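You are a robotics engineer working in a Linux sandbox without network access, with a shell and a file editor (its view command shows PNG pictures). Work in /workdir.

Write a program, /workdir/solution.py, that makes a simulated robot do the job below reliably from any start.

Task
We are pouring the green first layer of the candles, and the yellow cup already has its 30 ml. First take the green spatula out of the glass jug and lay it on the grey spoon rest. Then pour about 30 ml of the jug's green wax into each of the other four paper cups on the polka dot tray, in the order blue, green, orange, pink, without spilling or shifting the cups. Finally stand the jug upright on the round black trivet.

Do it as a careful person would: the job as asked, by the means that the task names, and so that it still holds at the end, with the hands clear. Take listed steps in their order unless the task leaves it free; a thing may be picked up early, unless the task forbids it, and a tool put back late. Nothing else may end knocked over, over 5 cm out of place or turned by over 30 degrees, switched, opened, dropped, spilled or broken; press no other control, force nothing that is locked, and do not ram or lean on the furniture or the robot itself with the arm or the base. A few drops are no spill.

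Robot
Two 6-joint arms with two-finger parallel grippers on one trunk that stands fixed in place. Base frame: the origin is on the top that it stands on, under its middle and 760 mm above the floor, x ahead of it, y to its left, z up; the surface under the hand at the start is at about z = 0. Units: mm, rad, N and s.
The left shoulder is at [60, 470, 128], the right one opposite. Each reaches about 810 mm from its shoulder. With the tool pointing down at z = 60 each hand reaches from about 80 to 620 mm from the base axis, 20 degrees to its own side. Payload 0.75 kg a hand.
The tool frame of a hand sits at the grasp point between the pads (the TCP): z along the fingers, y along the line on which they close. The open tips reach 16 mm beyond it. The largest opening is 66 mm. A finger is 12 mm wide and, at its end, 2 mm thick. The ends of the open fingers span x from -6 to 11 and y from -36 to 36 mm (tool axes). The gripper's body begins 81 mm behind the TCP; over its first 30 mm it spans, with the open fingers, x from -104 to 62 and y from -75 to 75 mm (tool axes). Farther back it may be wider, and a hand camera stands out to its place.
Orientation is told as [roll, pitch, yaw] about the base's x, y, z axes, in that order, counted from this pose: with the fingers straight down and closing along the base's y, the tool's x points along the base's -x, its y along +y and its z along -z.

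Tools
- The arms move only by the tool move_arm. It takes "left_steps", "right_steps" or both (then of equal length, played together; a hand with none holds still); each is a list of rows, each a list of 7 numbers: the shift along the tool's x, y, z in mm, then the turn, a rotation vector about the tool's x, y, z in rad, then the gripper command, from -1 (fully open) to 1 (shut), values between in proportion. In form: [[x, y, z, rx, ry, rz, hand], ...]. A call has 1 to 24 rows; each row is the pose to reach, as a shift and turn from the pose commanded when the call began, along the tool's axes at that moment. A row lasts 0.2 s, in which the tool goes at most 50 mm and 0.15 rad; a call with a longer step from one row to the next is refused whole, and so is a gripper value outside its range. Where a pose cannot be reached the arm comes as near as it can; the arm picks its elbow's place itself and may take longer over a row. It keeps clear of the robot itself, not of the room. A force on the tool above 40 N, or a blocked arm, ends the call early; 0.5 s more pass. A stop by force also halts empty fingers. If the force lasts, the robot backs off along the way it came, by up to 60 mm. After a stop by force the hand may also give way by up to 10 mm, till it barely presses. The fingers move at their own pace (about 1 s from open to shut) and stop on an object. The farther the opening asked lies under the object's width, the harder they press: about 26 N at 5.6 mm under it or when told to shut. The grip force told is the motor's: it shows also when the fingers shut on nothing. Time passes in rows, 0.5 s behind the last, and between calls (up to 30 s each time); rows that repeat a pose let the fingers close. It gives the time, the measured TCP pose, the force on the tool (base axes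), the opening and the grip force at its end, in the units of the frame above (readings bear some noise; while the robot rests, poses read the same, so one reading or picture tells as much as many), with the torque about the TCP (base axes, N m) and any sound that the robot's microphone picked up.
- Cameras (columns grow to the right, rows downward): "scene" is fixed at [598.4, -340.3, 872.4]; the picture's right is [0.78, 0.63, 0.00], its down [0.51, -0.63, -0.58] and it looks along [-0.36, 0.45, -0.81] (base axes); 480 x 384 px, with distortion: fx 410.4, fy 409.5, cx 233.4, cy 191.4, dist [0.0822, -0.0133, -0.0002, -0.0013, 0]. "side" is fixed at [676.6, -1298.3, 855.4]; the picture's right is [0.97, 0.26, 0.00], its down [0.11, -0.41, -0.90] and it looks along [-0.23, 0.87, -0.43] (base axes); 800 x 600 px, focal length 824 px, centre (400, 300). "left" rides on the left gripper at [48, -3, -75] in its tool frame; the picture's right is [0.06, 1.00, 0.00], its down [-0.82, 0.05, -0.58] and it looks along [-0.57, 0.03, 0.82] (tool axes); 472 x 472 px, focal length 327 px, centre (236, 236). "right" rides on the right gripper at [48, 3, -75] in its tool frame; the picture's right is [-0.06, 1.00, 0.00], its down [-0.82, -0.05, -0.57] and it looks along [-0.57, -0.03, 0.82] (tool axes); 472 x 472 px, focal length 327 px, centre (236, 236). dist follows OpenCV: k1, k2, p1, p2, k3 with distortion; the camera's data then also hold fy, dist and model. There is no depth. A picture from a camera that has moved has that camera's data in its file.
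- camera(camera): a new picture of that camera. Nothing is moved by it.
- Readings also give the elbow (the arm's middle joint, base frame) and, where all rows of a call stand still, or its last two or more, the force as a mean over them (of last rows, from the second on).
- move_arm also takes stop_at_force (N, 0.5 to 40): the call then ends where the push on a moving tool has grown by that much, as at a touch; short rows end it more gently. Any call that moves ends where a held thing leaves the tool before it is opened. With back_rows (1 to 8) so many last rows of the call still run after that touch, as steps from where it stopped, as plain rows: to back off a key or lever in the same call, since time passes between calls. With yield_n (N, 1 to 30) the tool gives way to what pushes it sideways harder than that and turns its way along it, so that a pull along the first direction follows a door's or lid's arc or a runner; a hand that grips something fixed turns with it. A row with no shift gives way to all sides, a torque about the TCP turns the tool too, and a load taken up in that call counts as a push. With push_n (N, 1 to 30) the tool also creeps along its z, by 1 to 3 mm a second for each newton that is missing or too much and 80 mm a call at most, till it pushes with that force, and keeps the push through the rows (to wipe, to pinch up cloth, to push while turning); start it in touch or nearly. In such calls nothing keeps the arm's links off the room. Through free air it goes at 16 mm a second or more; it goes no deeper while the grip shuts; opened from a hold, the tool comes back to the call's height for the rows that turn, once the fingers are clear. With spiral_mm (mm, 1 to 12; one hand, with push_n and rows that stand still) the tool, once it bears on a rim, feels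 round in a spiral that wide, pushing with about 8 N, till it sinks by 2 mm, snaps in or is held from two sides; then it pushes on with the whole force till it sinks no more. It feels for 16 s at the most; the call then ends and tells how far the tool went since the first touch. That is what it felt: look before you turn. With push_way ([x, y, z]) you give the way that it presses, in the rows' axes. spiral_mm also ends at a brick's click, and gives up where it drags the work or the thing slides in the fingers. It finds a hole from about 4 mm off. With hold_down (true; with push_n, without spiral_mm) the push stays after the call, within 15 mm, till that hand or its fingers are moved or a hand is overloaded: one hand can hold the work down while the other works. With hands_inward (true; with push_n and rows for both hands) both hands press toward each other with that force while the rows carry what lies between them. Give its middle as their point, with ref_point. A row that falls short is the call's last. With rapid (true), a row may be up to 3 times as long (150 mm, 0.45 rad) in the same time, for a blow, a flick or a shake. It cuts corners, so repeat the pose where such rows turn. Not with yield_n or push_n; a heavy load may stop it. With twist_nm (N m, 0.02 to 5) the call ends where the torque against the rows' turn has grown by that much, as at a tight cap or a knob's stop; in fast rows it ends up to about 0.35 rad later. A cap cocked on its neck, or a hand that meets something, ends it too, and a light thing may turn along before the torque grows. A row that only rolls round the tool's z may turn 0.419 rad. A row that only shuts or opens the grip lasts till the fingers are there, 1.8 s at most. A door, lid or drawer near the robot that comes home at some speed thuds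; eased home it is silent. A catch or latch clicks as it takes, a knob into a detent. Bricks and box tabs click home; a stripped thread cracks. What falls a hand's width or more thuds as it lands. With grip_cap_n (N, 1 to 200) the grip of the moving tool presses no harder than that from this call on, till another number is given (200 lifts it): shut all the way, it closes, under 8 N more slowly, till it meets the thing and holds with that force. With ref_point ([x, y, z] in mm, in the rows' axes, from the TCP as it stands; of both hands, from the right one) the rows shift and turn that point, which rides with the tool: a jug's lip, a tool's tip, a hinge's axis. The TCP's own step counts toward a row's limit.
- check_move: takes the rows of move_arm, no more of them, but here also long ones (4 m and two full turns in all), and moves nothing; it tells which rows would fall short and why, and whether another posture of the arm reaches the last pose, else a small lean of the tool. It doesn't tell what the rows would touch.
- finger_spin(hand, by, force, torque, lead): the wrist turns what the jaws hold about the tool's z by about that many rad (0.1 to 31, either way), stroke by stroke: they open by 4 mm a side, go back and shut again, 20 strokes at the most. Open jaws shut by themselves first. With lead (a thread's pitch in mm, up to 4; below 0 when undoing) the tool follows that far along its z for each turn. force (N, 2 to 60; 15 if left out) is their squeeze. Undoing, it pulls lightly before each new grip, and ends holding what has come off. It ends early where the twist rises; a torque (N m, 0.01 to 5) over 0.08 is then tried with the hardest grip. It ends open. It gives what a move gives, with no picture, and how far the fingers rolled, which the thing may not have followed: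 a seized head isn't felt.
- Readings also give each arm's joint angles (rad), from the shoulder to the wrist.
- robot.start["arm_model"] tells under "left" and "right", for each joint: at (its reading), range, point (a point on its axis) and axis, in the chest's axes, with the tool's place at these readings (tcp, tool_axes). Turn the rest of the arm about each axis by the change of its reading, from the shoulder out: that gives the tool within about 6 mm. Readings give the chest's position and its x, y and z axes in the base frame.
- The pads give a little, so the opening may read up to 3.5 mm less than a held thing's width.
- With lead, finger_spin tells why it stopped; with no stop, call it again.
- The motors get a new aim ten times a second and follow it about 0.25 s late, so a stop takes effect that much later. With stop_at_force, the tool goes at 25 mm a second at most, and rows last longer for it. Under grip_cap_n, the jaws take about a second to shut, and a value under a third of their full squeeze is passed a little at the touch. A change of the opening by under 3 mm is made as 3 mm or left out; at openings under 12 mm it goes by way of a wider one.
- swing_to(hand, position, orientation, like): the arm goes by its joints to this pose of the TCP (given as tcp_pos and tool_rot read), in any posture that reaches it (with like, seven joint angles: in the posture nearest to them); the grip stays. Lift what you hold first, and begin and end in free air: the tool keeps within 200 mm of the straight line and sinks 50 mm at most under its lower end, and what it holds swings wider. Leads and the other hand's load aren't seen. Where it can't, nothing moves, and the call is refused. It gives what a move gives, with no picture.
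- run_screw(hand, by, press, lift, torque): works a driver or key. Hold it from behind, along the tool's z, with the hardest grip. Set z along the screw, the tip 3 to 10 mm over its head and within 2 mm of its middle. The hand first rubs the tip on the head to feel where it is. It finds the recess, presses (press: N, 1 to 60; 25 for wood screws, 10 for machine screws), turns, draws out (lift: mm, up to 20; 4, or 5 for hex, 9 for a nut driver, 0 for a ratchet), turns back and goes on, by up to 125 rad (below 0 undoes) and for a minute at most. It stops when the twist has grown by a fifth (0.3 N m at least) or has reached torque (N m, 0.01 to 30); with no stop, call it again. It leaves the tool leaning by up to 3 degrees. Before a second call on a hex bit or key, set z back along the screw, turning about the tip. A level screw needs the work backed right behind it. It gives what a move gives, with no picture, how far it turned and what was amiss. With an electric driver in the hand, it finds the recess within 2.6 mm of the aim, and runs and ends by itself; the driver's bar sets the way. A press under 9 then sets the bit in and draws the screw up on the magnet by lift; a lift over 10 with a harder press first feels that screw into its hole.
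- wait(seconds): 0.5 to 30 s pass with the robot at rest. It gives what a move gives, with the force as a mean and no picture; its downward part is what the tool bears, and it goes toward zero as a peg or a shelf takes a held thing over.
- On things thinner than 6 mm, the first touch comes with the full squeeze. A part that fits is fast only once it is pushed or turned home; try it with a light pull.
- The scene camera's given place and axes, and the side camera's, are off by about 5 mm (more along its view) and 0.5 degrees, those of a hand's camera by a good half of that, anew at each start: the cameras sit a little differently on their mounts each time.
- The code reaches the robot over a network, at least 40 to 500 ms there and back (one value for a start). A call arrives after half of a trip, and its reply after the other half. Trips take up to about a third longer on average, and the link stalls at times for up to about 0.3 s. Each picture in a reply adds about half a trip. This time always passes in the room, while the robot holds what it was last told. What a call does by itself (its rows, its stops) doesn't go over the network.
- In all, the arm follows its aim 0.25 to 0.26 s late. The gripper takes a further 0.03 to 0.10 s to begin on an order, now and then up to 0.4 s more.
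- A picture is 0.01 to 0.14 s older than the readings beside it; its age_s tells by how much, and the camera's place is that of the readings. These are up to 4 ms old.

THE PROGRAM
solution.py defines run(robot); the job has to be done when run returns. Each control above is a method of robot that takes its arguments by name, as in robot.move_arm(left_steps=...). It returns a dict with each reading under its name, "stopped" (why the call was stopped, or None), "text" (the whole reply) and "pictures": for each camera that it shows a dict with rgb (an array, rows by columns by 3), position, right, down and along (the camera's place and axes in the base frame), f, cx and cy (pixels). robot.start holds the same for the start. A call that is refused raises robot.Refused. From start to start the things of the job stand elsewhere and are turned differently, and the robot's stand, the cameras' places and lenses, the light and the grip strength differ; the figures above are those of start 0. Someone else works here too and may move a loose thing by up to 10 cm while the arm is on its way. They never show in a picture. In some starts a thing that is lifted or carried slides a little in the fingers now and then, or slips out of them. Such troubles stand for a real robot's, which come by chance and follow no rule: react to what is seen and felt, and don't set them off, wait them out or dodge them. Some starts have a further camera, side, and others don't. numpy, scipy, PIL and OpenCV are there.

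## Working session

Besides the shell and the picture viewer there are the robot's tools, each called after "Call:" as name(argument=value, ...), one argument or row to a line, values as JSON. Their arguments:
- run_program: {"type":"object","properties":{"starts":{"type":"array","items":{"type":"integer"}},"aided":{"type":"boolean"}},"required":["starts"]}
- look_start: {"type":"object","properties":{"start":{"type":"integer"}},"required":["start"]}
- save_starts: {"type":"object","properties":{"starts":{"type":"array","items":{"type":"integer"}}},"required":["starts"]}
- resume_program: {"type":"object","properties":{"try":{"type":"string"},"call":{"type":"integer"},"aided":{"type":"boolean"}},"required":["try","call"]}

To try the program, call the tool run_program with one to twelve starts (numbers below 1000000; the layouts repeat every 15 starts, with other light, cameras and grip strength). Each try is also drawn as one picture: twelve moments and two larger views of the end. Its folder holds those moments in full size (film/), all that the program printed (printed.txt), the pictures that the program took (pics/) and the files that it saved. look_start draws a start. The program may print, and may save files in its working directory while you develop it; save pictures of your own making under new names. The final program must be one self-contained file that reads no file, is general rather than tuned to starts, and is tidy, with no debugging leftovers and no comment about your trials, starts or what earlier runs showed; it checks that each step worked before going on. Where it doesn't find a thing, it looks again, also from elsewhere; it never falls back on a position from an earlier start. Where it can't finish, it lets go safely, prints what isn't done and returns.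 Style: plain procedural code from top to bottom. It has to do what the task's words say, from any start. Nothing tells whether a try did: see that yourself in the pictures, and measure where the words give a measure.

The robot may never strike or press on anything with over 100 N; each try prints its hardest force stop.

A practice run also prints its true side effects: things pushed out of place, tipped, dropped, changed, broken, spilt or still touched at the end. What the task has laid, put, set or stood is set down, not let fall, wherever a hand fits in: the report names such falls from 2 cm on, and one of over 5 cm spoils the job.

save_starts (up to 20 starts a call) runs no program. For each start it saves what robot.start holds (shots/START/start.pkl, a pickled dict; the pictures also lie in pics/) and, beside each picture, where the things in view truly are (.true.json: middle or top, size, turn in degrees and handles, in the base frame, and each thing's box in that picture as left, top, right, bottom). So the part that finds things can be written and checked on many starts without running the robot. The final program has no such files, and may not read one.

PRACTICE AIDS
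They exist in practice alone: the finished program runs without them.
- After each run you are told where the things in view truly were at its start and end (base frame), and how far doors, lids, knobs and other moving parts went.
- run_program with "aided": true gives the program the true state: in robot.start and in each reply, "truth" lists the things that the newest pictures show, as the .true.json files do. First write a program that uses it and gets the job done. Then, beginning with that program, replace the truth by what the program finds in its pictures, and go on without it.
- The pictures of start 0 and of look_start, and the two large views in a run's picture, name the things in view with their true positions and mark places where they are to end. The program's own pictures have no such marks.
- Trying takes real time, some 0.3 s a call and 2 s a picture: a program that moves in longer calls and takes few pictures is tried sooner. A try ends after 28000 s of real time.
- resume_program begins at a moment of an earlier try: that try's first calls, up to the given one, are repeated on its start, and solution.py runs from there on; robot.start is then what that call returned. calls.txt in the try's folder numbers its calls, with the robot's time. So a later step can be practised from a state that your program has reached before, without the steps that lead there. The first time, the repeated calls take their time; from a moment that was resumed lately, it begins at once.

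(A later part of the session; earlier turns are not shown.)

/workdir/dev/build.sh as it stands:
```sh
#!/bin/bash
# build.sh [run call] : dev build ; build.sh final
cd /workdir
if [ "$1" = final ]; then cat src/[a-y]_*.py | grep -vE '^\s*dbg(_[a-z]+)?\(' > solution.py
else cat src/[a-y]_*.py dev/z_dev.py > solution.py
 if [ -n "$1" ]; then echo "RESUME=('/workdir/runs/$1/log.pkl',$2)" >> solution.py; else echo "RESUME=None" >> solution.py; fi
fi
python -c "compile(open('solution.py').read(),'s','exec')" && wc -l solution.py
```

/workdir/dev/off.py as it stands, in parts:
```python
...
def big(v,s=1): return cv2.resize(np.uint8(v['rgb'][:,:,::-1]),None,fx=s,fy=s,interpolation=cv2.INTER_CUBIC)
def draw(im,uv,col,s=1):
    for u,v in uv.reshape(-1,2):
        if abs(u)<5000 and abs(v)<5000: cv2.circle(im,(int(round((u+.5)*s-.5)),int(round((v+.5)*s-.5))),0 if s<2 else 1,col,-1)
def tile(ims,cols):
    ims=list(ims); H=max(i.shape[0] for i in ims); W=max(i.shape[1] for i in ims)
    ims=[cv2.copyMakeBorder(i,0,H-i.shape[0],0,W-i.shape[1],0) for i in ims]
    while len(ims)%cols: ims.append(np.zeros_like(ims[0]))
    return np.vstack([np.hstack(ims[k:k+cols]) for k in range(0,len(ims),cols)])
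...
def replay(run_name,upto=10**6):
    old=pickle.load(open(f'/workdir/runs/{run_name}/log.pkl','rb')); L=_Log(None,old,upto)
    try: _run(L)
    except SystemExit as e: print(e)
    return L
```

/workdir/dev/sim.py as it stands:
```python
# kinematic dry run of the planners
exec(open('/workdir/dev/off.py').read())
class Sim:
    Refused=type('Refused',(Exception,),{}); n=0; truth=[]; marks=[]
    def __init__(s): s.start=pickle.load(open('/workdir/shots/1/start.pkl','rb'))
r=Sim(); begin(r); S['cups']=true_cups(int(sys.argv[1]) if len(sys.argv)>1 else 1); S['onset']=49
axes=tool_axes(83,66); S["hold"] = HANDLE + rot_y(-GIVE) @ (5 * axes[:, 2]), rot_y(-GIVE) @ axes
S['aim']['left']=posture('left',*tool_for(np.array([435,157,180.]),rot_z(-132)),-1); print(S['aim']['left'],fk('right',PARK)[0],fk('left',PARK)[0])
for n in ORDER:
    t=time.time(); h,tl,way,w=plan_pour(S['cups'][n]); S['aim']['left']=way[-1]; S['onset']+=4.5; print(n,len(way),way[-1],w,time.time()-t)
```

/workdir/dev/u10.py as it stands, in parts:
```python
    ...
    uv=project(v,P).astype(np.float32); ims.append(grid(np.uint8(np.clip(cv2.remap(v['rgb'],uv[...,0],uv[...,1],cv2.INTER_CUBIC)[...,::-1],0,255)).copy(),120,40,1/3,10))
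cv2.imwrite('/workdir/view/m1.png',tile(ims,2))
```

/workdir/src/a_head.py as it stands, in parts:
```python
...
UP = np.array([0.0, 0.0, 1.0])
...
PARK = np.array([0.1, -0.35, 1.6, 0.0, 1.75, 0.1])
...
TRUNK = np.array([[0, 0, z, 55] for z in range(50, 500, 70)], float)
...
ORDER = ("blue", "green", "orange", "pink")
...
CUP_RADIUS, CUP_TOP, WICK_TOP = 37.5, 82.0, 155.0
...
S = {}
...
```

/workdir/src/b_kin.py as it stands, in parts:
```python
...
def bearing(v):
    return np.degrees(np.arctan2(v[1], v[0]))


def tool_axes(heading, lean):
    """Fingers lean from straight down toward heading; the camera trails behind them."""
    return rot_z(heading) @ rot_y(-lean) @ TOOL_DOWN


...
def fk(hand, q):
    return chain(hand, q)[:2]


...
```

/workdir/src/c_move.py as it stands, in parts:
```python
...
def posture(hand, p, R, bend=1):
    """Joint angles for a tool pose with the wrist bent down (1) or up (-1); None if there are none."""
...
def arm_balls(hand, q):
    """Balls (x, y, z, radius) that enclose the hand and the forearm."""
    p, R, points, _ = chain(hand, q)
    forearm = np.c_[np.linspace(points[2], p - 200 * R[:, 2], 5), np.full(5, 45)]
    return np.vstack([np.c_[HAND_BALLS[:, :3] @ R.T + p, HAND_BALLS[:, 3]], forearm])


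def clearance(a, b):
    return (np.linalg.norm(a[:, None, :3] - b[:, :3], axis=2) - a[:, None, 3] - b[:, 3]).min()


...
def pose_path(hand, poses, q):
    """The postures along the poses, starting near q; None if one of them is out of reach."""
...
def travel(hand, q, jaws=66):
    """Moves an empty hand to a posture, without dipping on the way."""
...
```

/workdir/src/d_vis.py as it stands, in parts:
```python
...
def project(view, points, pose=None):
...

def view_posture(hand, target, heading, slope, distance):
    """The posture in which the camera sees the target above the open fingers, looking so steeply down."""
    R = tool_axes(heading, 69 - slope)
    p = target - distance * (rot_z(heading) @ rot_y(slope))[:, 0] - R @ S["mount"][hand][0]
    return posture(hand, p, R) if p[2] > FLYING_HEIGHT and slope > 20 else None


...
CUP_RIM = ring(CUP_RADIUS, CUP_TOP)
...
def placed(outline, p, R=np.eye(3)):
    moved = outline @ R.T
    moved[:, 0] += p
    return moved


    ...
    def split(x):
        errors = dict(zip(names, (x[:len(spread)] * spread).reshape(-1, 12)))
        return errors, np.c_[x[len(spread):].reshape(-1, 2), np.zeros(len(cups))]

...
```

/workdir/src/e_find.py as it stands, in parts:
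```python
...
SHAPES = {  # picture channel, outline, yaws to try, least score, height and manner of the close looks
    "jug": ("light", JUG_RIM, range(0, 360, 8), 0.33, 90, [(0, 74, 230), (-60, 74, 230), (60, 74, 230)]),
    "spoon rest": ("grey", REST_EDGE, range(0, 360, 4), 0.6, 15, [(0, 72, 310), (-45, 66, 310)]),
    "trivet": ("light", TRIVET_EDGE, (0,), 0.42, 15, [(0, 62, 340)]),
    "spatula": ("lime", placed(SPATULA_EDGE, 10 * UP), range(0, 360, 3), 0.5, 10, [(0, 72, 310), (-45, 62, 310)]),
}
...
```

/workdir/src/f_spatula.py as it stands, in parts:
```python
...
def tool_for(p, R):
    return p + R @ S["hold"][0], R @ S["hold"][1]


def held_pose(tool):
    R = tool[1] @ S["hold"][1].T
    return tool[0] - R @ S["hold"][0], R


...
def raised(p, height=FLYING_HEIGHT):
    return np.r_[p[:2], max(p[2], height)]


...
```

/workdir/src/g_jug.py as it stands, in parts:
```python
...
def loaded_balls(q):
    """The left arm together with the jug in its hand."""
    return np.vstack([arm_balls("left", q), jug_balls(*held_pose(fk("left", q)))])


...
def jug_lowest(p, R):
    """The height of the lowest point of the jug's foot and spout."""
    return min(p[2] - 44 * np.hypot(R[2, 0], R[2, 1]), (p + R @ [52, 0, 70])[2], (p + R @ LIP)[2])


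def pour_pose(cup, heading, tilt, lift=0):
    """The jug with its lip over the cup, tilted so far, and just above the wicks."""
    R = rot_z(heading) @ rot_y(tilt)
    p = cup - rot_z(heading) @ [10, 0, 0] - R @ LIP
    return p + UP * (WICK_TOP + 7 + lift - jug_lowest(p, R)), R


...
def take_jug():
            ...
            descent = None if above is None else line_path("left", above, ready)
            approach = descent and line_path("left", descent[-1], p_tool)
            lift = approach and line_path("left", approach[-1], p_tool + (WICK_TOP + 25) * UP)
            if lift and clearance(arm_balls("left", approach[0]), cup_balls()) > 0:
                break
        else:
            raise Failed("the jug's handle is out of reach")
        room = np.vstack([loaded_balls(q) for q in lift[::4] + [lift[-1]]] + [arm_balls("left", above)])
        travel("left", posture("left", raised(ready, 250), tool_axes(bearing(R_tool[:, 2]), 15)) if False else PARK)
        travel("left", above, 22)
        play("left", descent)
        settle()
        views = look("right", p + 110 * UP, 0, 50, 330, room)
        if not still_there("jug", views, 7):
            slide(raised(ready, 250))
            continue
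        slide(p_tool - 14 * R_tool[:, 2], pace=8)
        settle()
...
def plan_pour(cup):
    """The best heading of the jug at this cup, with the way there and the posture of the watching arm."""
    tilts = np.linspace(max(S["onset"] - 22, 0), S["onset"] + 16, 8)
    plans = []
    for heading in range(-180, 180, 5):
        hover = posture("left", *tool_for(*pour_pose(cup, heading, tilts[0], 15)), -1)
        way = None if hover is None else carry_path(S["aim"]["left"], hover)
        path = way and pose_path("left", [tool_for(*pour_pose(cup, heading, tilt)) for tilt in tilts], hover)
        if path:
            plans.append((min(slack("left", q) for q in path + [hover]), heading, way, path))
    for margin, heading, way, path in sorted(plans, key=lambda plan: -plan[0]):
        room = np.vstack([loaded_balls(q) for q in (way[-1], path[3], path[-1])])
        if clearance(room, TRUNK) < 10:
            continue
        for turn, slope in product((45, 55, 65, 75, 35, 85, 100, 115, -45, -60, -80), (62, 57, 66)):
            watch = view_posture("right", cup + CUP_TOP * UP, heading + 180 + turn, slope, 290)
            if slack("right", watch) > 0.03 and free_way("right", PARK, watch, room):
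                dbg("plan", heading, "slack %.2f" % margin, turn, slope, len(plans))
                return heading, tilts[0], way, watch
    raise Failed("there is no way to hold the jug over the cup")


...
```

```bash
cd /workdir; cat > dev/sim2.py <<'E'
exec(open('/workdir/dev/sim.py').read().split("for n in ORDER")[0])
np.set_printoptions(precision=2)
h,tl,way,w=plan_pour(S['cups']['blue']); q0=S['aim']['left']=way[-1]; S['onset']+=4.5; cup=S['cups']['green']
tilts = np.linspace(max(S["onset"] - 22, 0), S["onset"] + 16, 8)
for heading in range(-200,-160,10):
    hover = posture("left", *tool_for(*pour_pose(cup, heading, tilts[0], 15)), -1)
    if hover is None: continue
    P=[held_pose(fk('left',x)) for x in np.linspace(q0,hover,8)]
    path = pose_path("left", [tool_for(*pour_pose(cup, heading, tilt)) for tilt in tilts], hover)
    print(heading,hover,[round(np.degrees(np.arccos(R[2,2]))) for _,R in P],[round(jug_lowest(*x)) for x in P],path is not None)
    if path:
        room = np.vstack([loaded_balls(q) for q in (hover, path[3], path[-1])]); print(clearance(room,TRUNK))
        for turn in(45,65,85,100):
            w=view_posture("right", cup + CUP_TOP * UP, heading + 180 + turn, 60, 290)
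            print('   ',turn,w,w is not None and [round(clearance(arm_balls('right',q),room)) for q in np.linspace(PARK,w,5)])
E
python dev/sim2.py
```

```text
[ 0.3  0.   1.9 -1.7 -0.5  1.6] [ 324.9 -443.7  326.9] [324.9 443.2 327. ]
[0] plan -175 slack 0.20 55 57 3
-190 [ 0.82  0.62  0.83 -2.19 -1.    1.56] [27, 28, 28, 29, 30, 30, 31, 32] [177, 177, 177, 177, 177, 177, 177, 177] True
170.12411661839786
    45 None False
    65 [ 1.2  -0.07  1.53 -0.04  1.53  0.24] [262, 185, 108, 57, 13]
    85 [ 1.08 -0.07  1.53  0.04  1.53 -0.23] [262, 191, 121, 57, 13]
    100 [ 1.   -0.03  1.48  0.08  1.55 -0.57] [262, 195, 128, 54, 10]
-180 [ 0.82  0.43  1.13 -2.21 -0.78  1.57] [27, 28, 28, 29, 30, 30, 31, 32] [177, 178, 179, 179, 179, 179, 178, 177] True
160.12722330046887
    45 [ 1.26 -0.05  1.51 -0.07  1.54  0.47] [275, 195, 113, 61, 10]
    65 [ 1.14 -0.08  1.54 -0.    1.52  0.01] [275, 201, 127, 70, 13]
    85 [ 1.03 -0.05  1.5   0.07  1.54 -0.46] [275, 207, 139, 70, 13]
    100 [ 0.96  0.02  1.43  0.11  1.59 -0.78] [275, 210, 145, 68, 10]
-170 [ 0.84  0.29  1.35 -2.28 -0.58  1.67] [27, 27, 28, 29, 29, 30, 31, 32] [177, 180, 182, 183, 183, 182, 180, 177] False
```

```bash
cd /workdir; python - <<'E'
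s=open('src/g_jug.py').read()
s=s.replace("for turn, slope in product((45, 55, 65, 75, 35, 85, 100, 115, -45, -60, -80), (62, 57, 66)):","for distance, turn, slope in product((320, 350), (50, 60, 70, 40, 85, 100, -50, -70), (61, 57)):")
s=s.replace("slope, 290)","slope, distance)").replace("turn, slope, len(plans))","distance, turn, slope, len(plans))")
s=s.replace('''        travel("left", posture("left", raised(ready, 250), tool_axes(bearing(R_tool[:, 2]), 15)) if False else PARK)
''','')
open('src/g_jug.py','w').write(s)
E
python dev/sim.py 1; python dev/sim.py 4;  python dev/sim.py 9; dev/build.sh
```

```text
[ 0.3  0.   1.9 -1.7 -0.5  1.6] [ 324.9 -443.7  326.9] [324.9 443.2 327. ]
[0] plan -175 slack 0.20 320 50 61 3
blue 21 [ 0.7  0.7  0.7 -2.3 -0.9  1.8] [ 1.   0.1  1.3 -0.   1.7  0. ] 0.3347189426422119
[0] plan 165 slack 0.29 320 70 61 4
green 8 [ 0.8  0.7  0.6 -2.2 -1.1  1.6] [ 1.2 -0.1  1.5 -0.   1.6  0.2] 0.400435209274292
[0] plan 165 slack 0.55 320 60 61 9
orange 9 [ 0.6  0.4  1.1 -2.  -1.2  1.2] [ 1.3  0.5  0.7 -0.1  1.9  0.5] 0.5266258716583252
[0] plan -180 slack 0.32 320 50 61 5
pink 8 [ 0.5  0.6  0.8 -2.2 -1.   1.4] [ 1.   0.5  0.5 -0.   1.9  0.1] 0.3672606945037842
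[ 0.3  0.   1.9 -1.7 -0.5  1.6] [ 324.9 -443.7  326.9] [324.9 443.2 327. ]
[0] plan -175 slack 0.20 320 50 61 3
blue 21 [ 0.7  0.7  0.7 -2.3 -0.9  1.8] [ 1.   0.1  1.3 -0.   1.7  0. ] 0.31554317474365234
[0] plan 165 slack 0.29 320 70 61 4
green 8 [ 0.8  0.7  0.6 -2.2 -1.1  1.6] [ 1.2 -0.1  1.5 -0.   1.6  0.2] 0.36273741722106934
[0] plan 165 slack 0.54 320 70 61 9
orange 9 [ 0.6  0.4  1.1 -2.  -1.2  1.2] [ 1.2  0.4  0.8 -0.   1.8  0.3] 0.4207112789154053
[0] plan -180 slack 0.32 320 50 61 5
pink 8 [ 0.5  0.6  0.8 -2.2 -1.   1.4] [ 1.   0.5  0.5 -0.   1.9  0.1] 0.309037446975708
[ 0.3  0.   1.9 -1.7 -0.5  1.6] [ 324.9 -443.7  326.9] [324.9 443.2 327. ]
[0] plan -175 slack 0.20 320 50 61 3
blue 21 [ 0.7  0.7  0.7 -2.3 -0.9  1.8] [ 1.   0.1  1.3 -0.   1.7  0. ] 0.27136731147766113
[0] plan 165 slack 0.29 320 70 61 4
green 8 [ 0.8  0.7  0.6 -2.2 -1.1  1.6] [ 1.2 -0.1  1.5 -0.   1.6  0.2] 0.34374284744262695
[0] plan 165 slack 0.55 320 70 61 9
orange 9 [ 0.6  0.4  1.1 -2.  -1.2  1.2] [ 1.2  0.4  0.8 -0.   1.8  0.3] 0.45158863067626953
[0] plan -180 slack 0.32 320 50 61 5
pink 8 [ 0.5  0.6  0.8 -2.2 -1.   1.4] [ 1.   0.5  0.5 -0.   1.9  0.1] 0.3084855079650879
1123 solution.py
```

Call:
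run_program(
  starts=[7],
  aided=true,
)

```text
start 7: the program ran to its end; ended at 265 s after 132 calls; force stops 1, the hardest at 40 N; side effects: jug is still touched; picture: runs/009_start7/film.png
truly, at the start (base frame, mm): silicone spatula middle [447.0, 195.0, 94.0], turned 73.0 degrees; spoon rest middle [260.0, 270.0, 15.0], turned -90.0 degrees; glass measuring jug middle [448.0, 171.0, 49.0], turned -132.0 degrees; wicked paper cup middle [333.0, -59.0, 44.0], turned 35.0 degrees; wicked paper cup middle [209.0, -100.0, 44.0], turned -94.0 degrees; wicked paper cup middle [284.0, 50.0, 44.0], turned 82.0 degrees; wicked paper cup middle [391.0, 28.0, 44.0], turned 20.0 degrees; trivet top [580.0, 40.0, 18.0], turned -90.0 degrees; candle wick middle [348.0, -32.0, 80.0]; candle wick middle [385.0, -8.0, 77.0]; candle wick middle [311.0, 62.0, 76.0]; candle wick middle [347.0, -146.0, 82.0]; candle wick middle [183.0, -85.0, 68.0]; wicked paper cup middle [317.0, -149.0, 44.0], turned -65.0 degrees; polka dot tray middle [303.0, -29.0, 20.0], turned -112.0 degrees; craft stick middle [262.0, 419.0, 1.0], turned -88.0 degrees
truly, at the end (base frame, mm): silicone spatula middle [261.0, 275.0, 18.0], turned 90.0 degrees; spoon rest middle [264.0, 269.0, 15.0], turned -90.0 degrees; glass measuring jug middle [445.0, -61.0, 196.0], turned 178.0 degrees; wicked paper cup middle [333.0, -59.0, 44.0], turned 35.0 degrees; wicked paper cup middle [209.0, -100.0, 44.0], turned -94.0 degrees; wicked paper cup middle [284.0, 50.0, 44.0], turned 82.0 degrees; wicked paper cup middle [391.0, 28.0, 44.0], turned 20.0 degrees; trivet top [580.0, 40.0, 18.0], turned -90.0 degrees; candle wick middle [385.0, -8.0, 77.0]; candle wick middle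 [348.0, -32.0, 80.0]; candle wick middle [347.0, -146.0, 82.0]; candle wick middle [183.0, -85.0, 68.0]; wicked paper cup middle [317.0, -149.0, 44.0], turned -65.0 degrees; trivet middle [580.0, 40.0, 9.0], turned -90.0 degrees; candle wick middle [311.0, 62.0, 76.0]; polka dot tray middle [303.0, -29.0, 20.0], turned -112.0 degrees
truly, parts that move: left hot plate heat dial turns from 210 (shut) to 0 (open) degrees: 210 at the start, 210 to 210 on the way, 210 at the end
n.py", line 1118, in run
    try: _run(L)
         ~~~~^^^
  File "solution.py", line 1072, in run
    pour(name)
    ~~~~^^^^^^
  File "solution.py", line 1000, in pour
    tilt_to(cup, heading, rest_tilt, tilt, 8)
    ~~~~~~~^^^^^^^^^^^^^^^^^^^^^^^^^^^^^^^^^^
  File "solution.py", line 973, in tilt_to
    raise Failed("the jug could not be tilted")
<run_path>.Failed: the jug could not be tilted
```

```bash
cd /workdir; cat runs/009_start7/dbg.txt
```

```text
[26] cups blue:[330.9 -58.7   0. ] green:[ 207.1 -100.2    0. ] orange:[281.7  49.5   0. ] pink:[388.6  27.4   0. ] yellow:[ 315.  -148.9    0. ] (right [-1.6  0.7  0.6] [ 1.5  0.1 -0.  -3.2 -0.2 -1.3]) (left [-0.2 -2.3  1.9] [ 0.6  0.2 -0.4 -1.2  0.5  0.4])
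[31] find spoon rest [260. 264.   0.] [260. 270.   0.] 92.0 score 0.80
[31]   found [259.5 272.2   0. ] 89.9
[39] find jug [434. 156.   0.] [434. 156.   0.] -128.0 score 0.64
[39]   found [433.8 156.3   0. ] -131.8
[41] spatula in jug [445.6 195.9  94.8] [16.3 52.3 83.6] share 0.82
[46] at spatula 37 0 [0.4 0.2 2.8] share 0.97
[54] gripped 17.7 [0.1 0.7 1.4]
[65] still there spoon rest [-4.9 -8.2 -0. ] moved 9.6 share 0.68
[66] spatula in hand [-3.7  1.4 -6.9] [ 6.8 -1.4  0.7] share 0.97
[69] down [ 0.8 -0.6  0.7]
[78] on rest [-66.3   3.6  19.1] [83.7  4.2 17.6] score 0.76 share 0.99
[86] find jug [433.8 156.3   0. ] [433.8 156.3   0. ] -128.0 score 0.70
[86]   found [434.1 156.4   0. ] -131.2
[86] fill (138.1 140.4 133.1) 52.5
[92] still there jug [-3.   1.2 -0. ] moved 7.6 share 0.50
[102] find jug [434.1 156.4   0. ] [434.1 156.4   0. ] -128.0 score 0.69
[102]   found [434.  156.3   0. ] -131.3
[102] fill (140.0 141.2 130.4) 52.3
[109] still there jug [-3.   0.8 -0. ] moved 5.6 share 0.54
[116] gripped 83 66 9.9 [ 1.7 -1.7  1.6]
[123]     jug model [446.7 171.   75.1] -131.7 -0.0 0.3 w 8.9 truth (((448.0 172.0 76.0) -132.0 2))
[125] plan -180 slack 0.23 320 50 57 4
[131]     jug model [436.2 -58.8 249.2] 179.9 30.1 -0.2 w 8.9 truth (((439.0 -59.0 250.0) 179.0 29))
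[131] cup blue [-0.3  0.   0.2]
[132] !! move_arm stopped in row 4 (left hand): the force on the tool passed its limit at 40 N (the readings are from after the stop); the commanded pose is now the measured one (stops so far: 1, the hardest at 40 N stopped in row 4 (left hand): the force on the tool passed its limit at 40 N (the readings are from after the stop); the commanded pose is now the measured one)
Traceback (most recent call last):
  File "solution.py", line 1118, in run
    try: _run(L)
         ~~~~^^^
  File "solution.py", line 1072, in run
    pour(name)
    ~~~~^^^^^^
  File "solution.py", line 1000, in pour
    tilt_to(cup, heading, rest_tilt, tilt, 8)
    ~~~~~~~^^^^^^^^^^^^^^^^^^^^^^^^^^^^^^^^^^
  File "solution.py", line 973, in tilt_to
    raise Failed("the jug could not be tilted")
<run_path>.Failed: the jug could not be tilted

cpu 14 robot 265 calls 132
```

View /workdir/runs/009_start7/film.png

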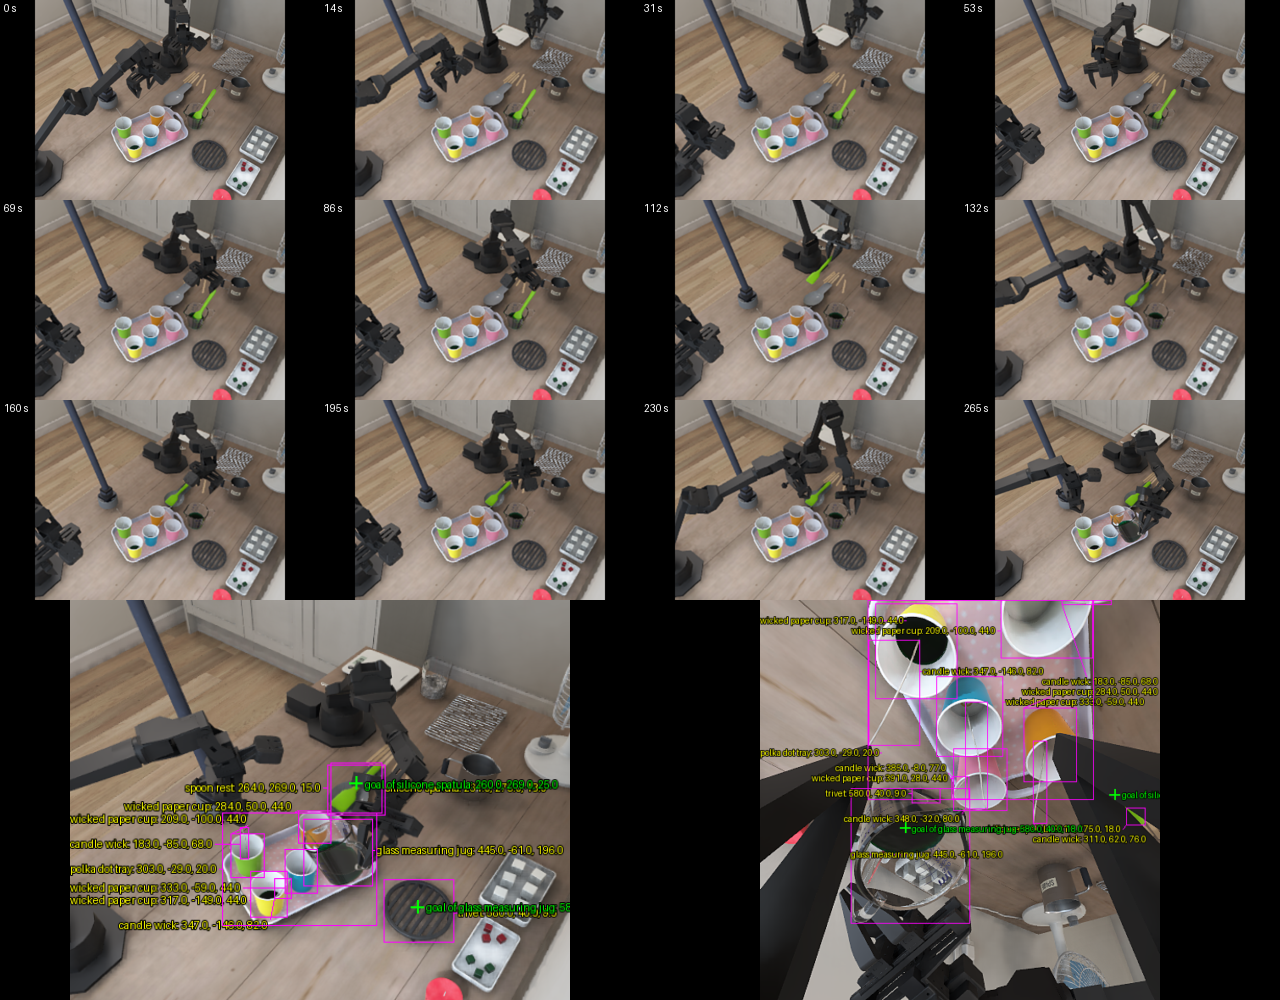

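```bash
cd /workdir; cat > dev/forces.py <<'E'
import pickle,sys,numpy as np
L=pickle.load(open(f'/workdir/runs/{sys.argv[1]}/log.pkl','rb')); a,b=int(sys.argv[2]),int(sys.argv[3])
for i,(n,kw,r) in enumerate(L):
    if a<=i<=b and n!='camera' and not isinstance(r,str):
        h='right' if 'right_steps' in kw else 'left'
        print(i,n[:4],h[0],len(kw.get(h+'_steps',[])),r['t'],r[h+'_tcp_pos'],'F',r[h+'_contact_force'],round(np.linalg.norm(r[h+'_contact_force'])),np.round(np.delete(r[h+'_joint angles'],2),2).tolist(),r[h+'_gripper_width'])
E
python dev/forces.py 009_start7 66 73;  python dev/forces.py 009_start7 104 132
cat > dev/u12.py <<'E'
exec(open('/workdir/dev/off.py').read()); ECHO=False
ims=[]; _st=still_there
def still_there(name,views,within):
    v=views[0]; im=big(v,2); draw(im,project(v,placed(SHAPES[name][1],*S['places'][name])[:,0]),(0,0,255),2)
    for c in S['cups'].values(): draw(im,project(v,CUP_RIM[:,0]+c),(0,0,255),2)
    ims.append(im); print(v['q'].round(2).tolist()); return _st(name,views,within)
try: replay('009_start7')
except Failed: pass
cv2.imwrite('/workdir/view/m1.png',tile(ims[:2],2))
E
python dev/u12.py
```

```text
67 move l 7 127.0 [261.7, 348.2, 62.5] F [2.2, 2.3, 7.2] 8 [0.14, -0.29, 2.56, 0.64, 0.88, -1.83] 17.7
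68 move l 2 128.1 [261.3, 348.4, 61.1] F [1.5, 1.5, 8.2] 8 [0.14, -0.29, 2.57, 0.64, 0.88, -1.84] 17.7
69 move l 6 129.9 [262.1, 348.0, 48.1] F [2.5, 2.2, 8.5] 9 [0.14, -0.25, 2.59, 0.68, 0.83, -1.89] 17.7
70 move l 1 131.8 [262.0, 347.9, 47.9] F [1.8, 0.8, -1.7] 3 [0.14, -0.25, 2.59, 0.68, 0.83, -1.89] 27.6
71 move l 8 134.1 [254.8, 370.2, 82.2] F [0.1, -2.4, -11.7] 12 [0.03, -0.35, 2.53, 0.58, 1.04, -1.84] 27.6
72 move l 11 136.9 [260.7, 370.0, 244.6] F [1.3, -2.0, -10.0] 10 [0.01, -0.52, 2.09, 0.51, 1.58, -1.54] 27.6
73 move r 24 142.4 [335.6, -429.0, 323.9] F [12.6, 2.2, 8.7] 15 [0.09, -0.32, 1.59, 0.08, 1.73, 0.09] 65.9
104 move l 1 214.0 [467.3, 250.6, 236.8] F [12.2, -3.6, -1.6] 13 [0.28, -0.13, 2.08, -1.8, -0.52, 1.6] 22.4
105 move l 12 217.0 [466.4, 253.8, 78.4] F [3.9, -1.9, 6.5] 8 [0.28, 0.23, 2.32, -0.85, -0.69, 0.48] 22.4
106 move l 2 218.1 [466.2, 253.9, 78.0] F [2.3, -1.4, 2.9] 4 [0.28, 0.23, 2.32, -0.84, -0.69, 0.48] 22.4
107 move l 2 219.1 [466.7, 254.4, 79.5] F [4.7, -2.8, 5.6] 8 [0.28, 0.23, 2.32, -0.84, -0.7, 0.48] 22.4
108 move r 23 224.4 [352.8, 4.3, 293.6] F [-10.9, -18.5, -9.8] 24 [1.0, 0.47, 0.75, 0.06, 1.47, 0.02] 65.9
110 move l 8 227.0 [482.9, 234.8, 63.3] F [-10.5, 6.1, 4.4] 13 [0.32, 0.32, 2.24, -0.78, -0.69, 0.45] 22.4
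111 move l 2 228.0 [486.3, 231.6, 65.5] F [-11.7, 6.3, 3.9] 14 [0.33, 0.32, 2.23, -0.76, -0.68, 0.44] 22.4
112 move l 2 229.1 [486.4, 229.5, 66.2] F [-12.5, 3.4, 3.6] 13 [0.33, 0.32, 2.22, -0.78, -0.67, 0.45] 22.4
113 move l 2 230.1 [487.6, 230.9, 66.3] F [-13.1, 4.5, 3.9] 14 [0.33, 0.32, 2.22, -0.79, -0.67, 0.46] 22.4
114 move l 6 232.0 [496.3, 223.5, 60.3] F [-12.1, 6.6, 3.2] 14 [0.34, 0.36, 2.18, -0.77, -0.66, 0.45] 22.4
115 move l 2 233.1 [496.0, 222.2, 60.2] F [-12.9, 6.8, 4.6] 15 [0.35, 0.36, 2.18, -0.77, -0.66, 0.45] 22.4
116 move l 1 234.1 [497.5, 220.3, 61.9] F [-4.3, 2.3, 5.5] 7 [0.36, 0.36, 2.17, -0.73, -0.66, 0.45] 9.9
119 move l 12 237.7 [492.4, 221.8, 60.6] F [-0.7, -0.6, -13.7] 14 [0.33, 0.35, 2.16, -0.89, -0.65, 0.64] 8.9
120 move l 2 238.7 [493.7, 221.3, 78.3] F [-0.9, -1.0, -15.0] 15 [0.33, 0.32, 2.16, -0.91, -0.65, 0.68] 8.9
121 move l 2 239.8 [495.1, 221.9, 83.6] F [-2.2, -1.9, -15.7] 16 [0.32, 0.31, 2.16, -0.92, -0.66, 0.69] 8.9
122 move l 2 240.8 [495.8, 221.5, 86.5] F [2.7, -1.5, -13.6] 14 [0.32, 0.31, 2.16, -0.91, -0.66, 0.68] 8.9
124 move l 16 245.1 [490.8, 220.0, 238.7] F [1.9, -0.1, -13.8] 14 [0.32, -0.01, 1.98, -1.69, -0.53, 1.59] 8.9
125 move r 23 250.3 [326.4, -441.4, 324.3] F [12.4, 1.2, 8.6] 15 [0.05, -0.34, 1.6, 0.08, 1.75, 0.1] 65.9
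126 move l 24 256.2 [484.5, -53.4, 313.2] F [-25.7, 21.4, -15.8] 37 [0.69, 0.75, 0.53, -2.27, -1.06, 1.74] 8.9
127 move r 15 259.8 [257.3, -153.4, 290.0] F [-6.9, -12.4, -9.7] 17 [1.0, -0.08, 1.47, 0.03, 1.54, 0.18] 65.9
128 move l 2 260.9 [488.4, -56.7, 301.3] F [-2.2, 2.0, -0.3] 3 [0.69, 0.77, 0.53, -2.27, -1.05, 1.74] 8.9
129 move l 2 262.0 [489.1, -60.0, 291.6] F [-13.9, 11.6, -7.6] 20 [0.7, 0.79, 0.53, -2.27, -1.05, 1.74] 8.9
130 move l 2 263.0 [489.2, -60.1, 291.6] F [-18.1, 17.0, -10.6] 27 [0.7, 0.79, 0.52, -2.27, -1.05, 1.74] 8.9
132 move l 8 264.6 [494.6, -64.8, 238.6] F [-23.7, 18.5, -12.4] 33 [0.7, 0.79, 0.68, -2.25, -0.96, 1.61] 8.9
[1.21, 0.32, 1.12, 0.13, 1.22, -0.14]
[1.0, 0.47, 0.74, 0.06, 1.48, 0.02]
[0.99, 0.47, 0.75, 0.06, 1.47, 0.01]
```

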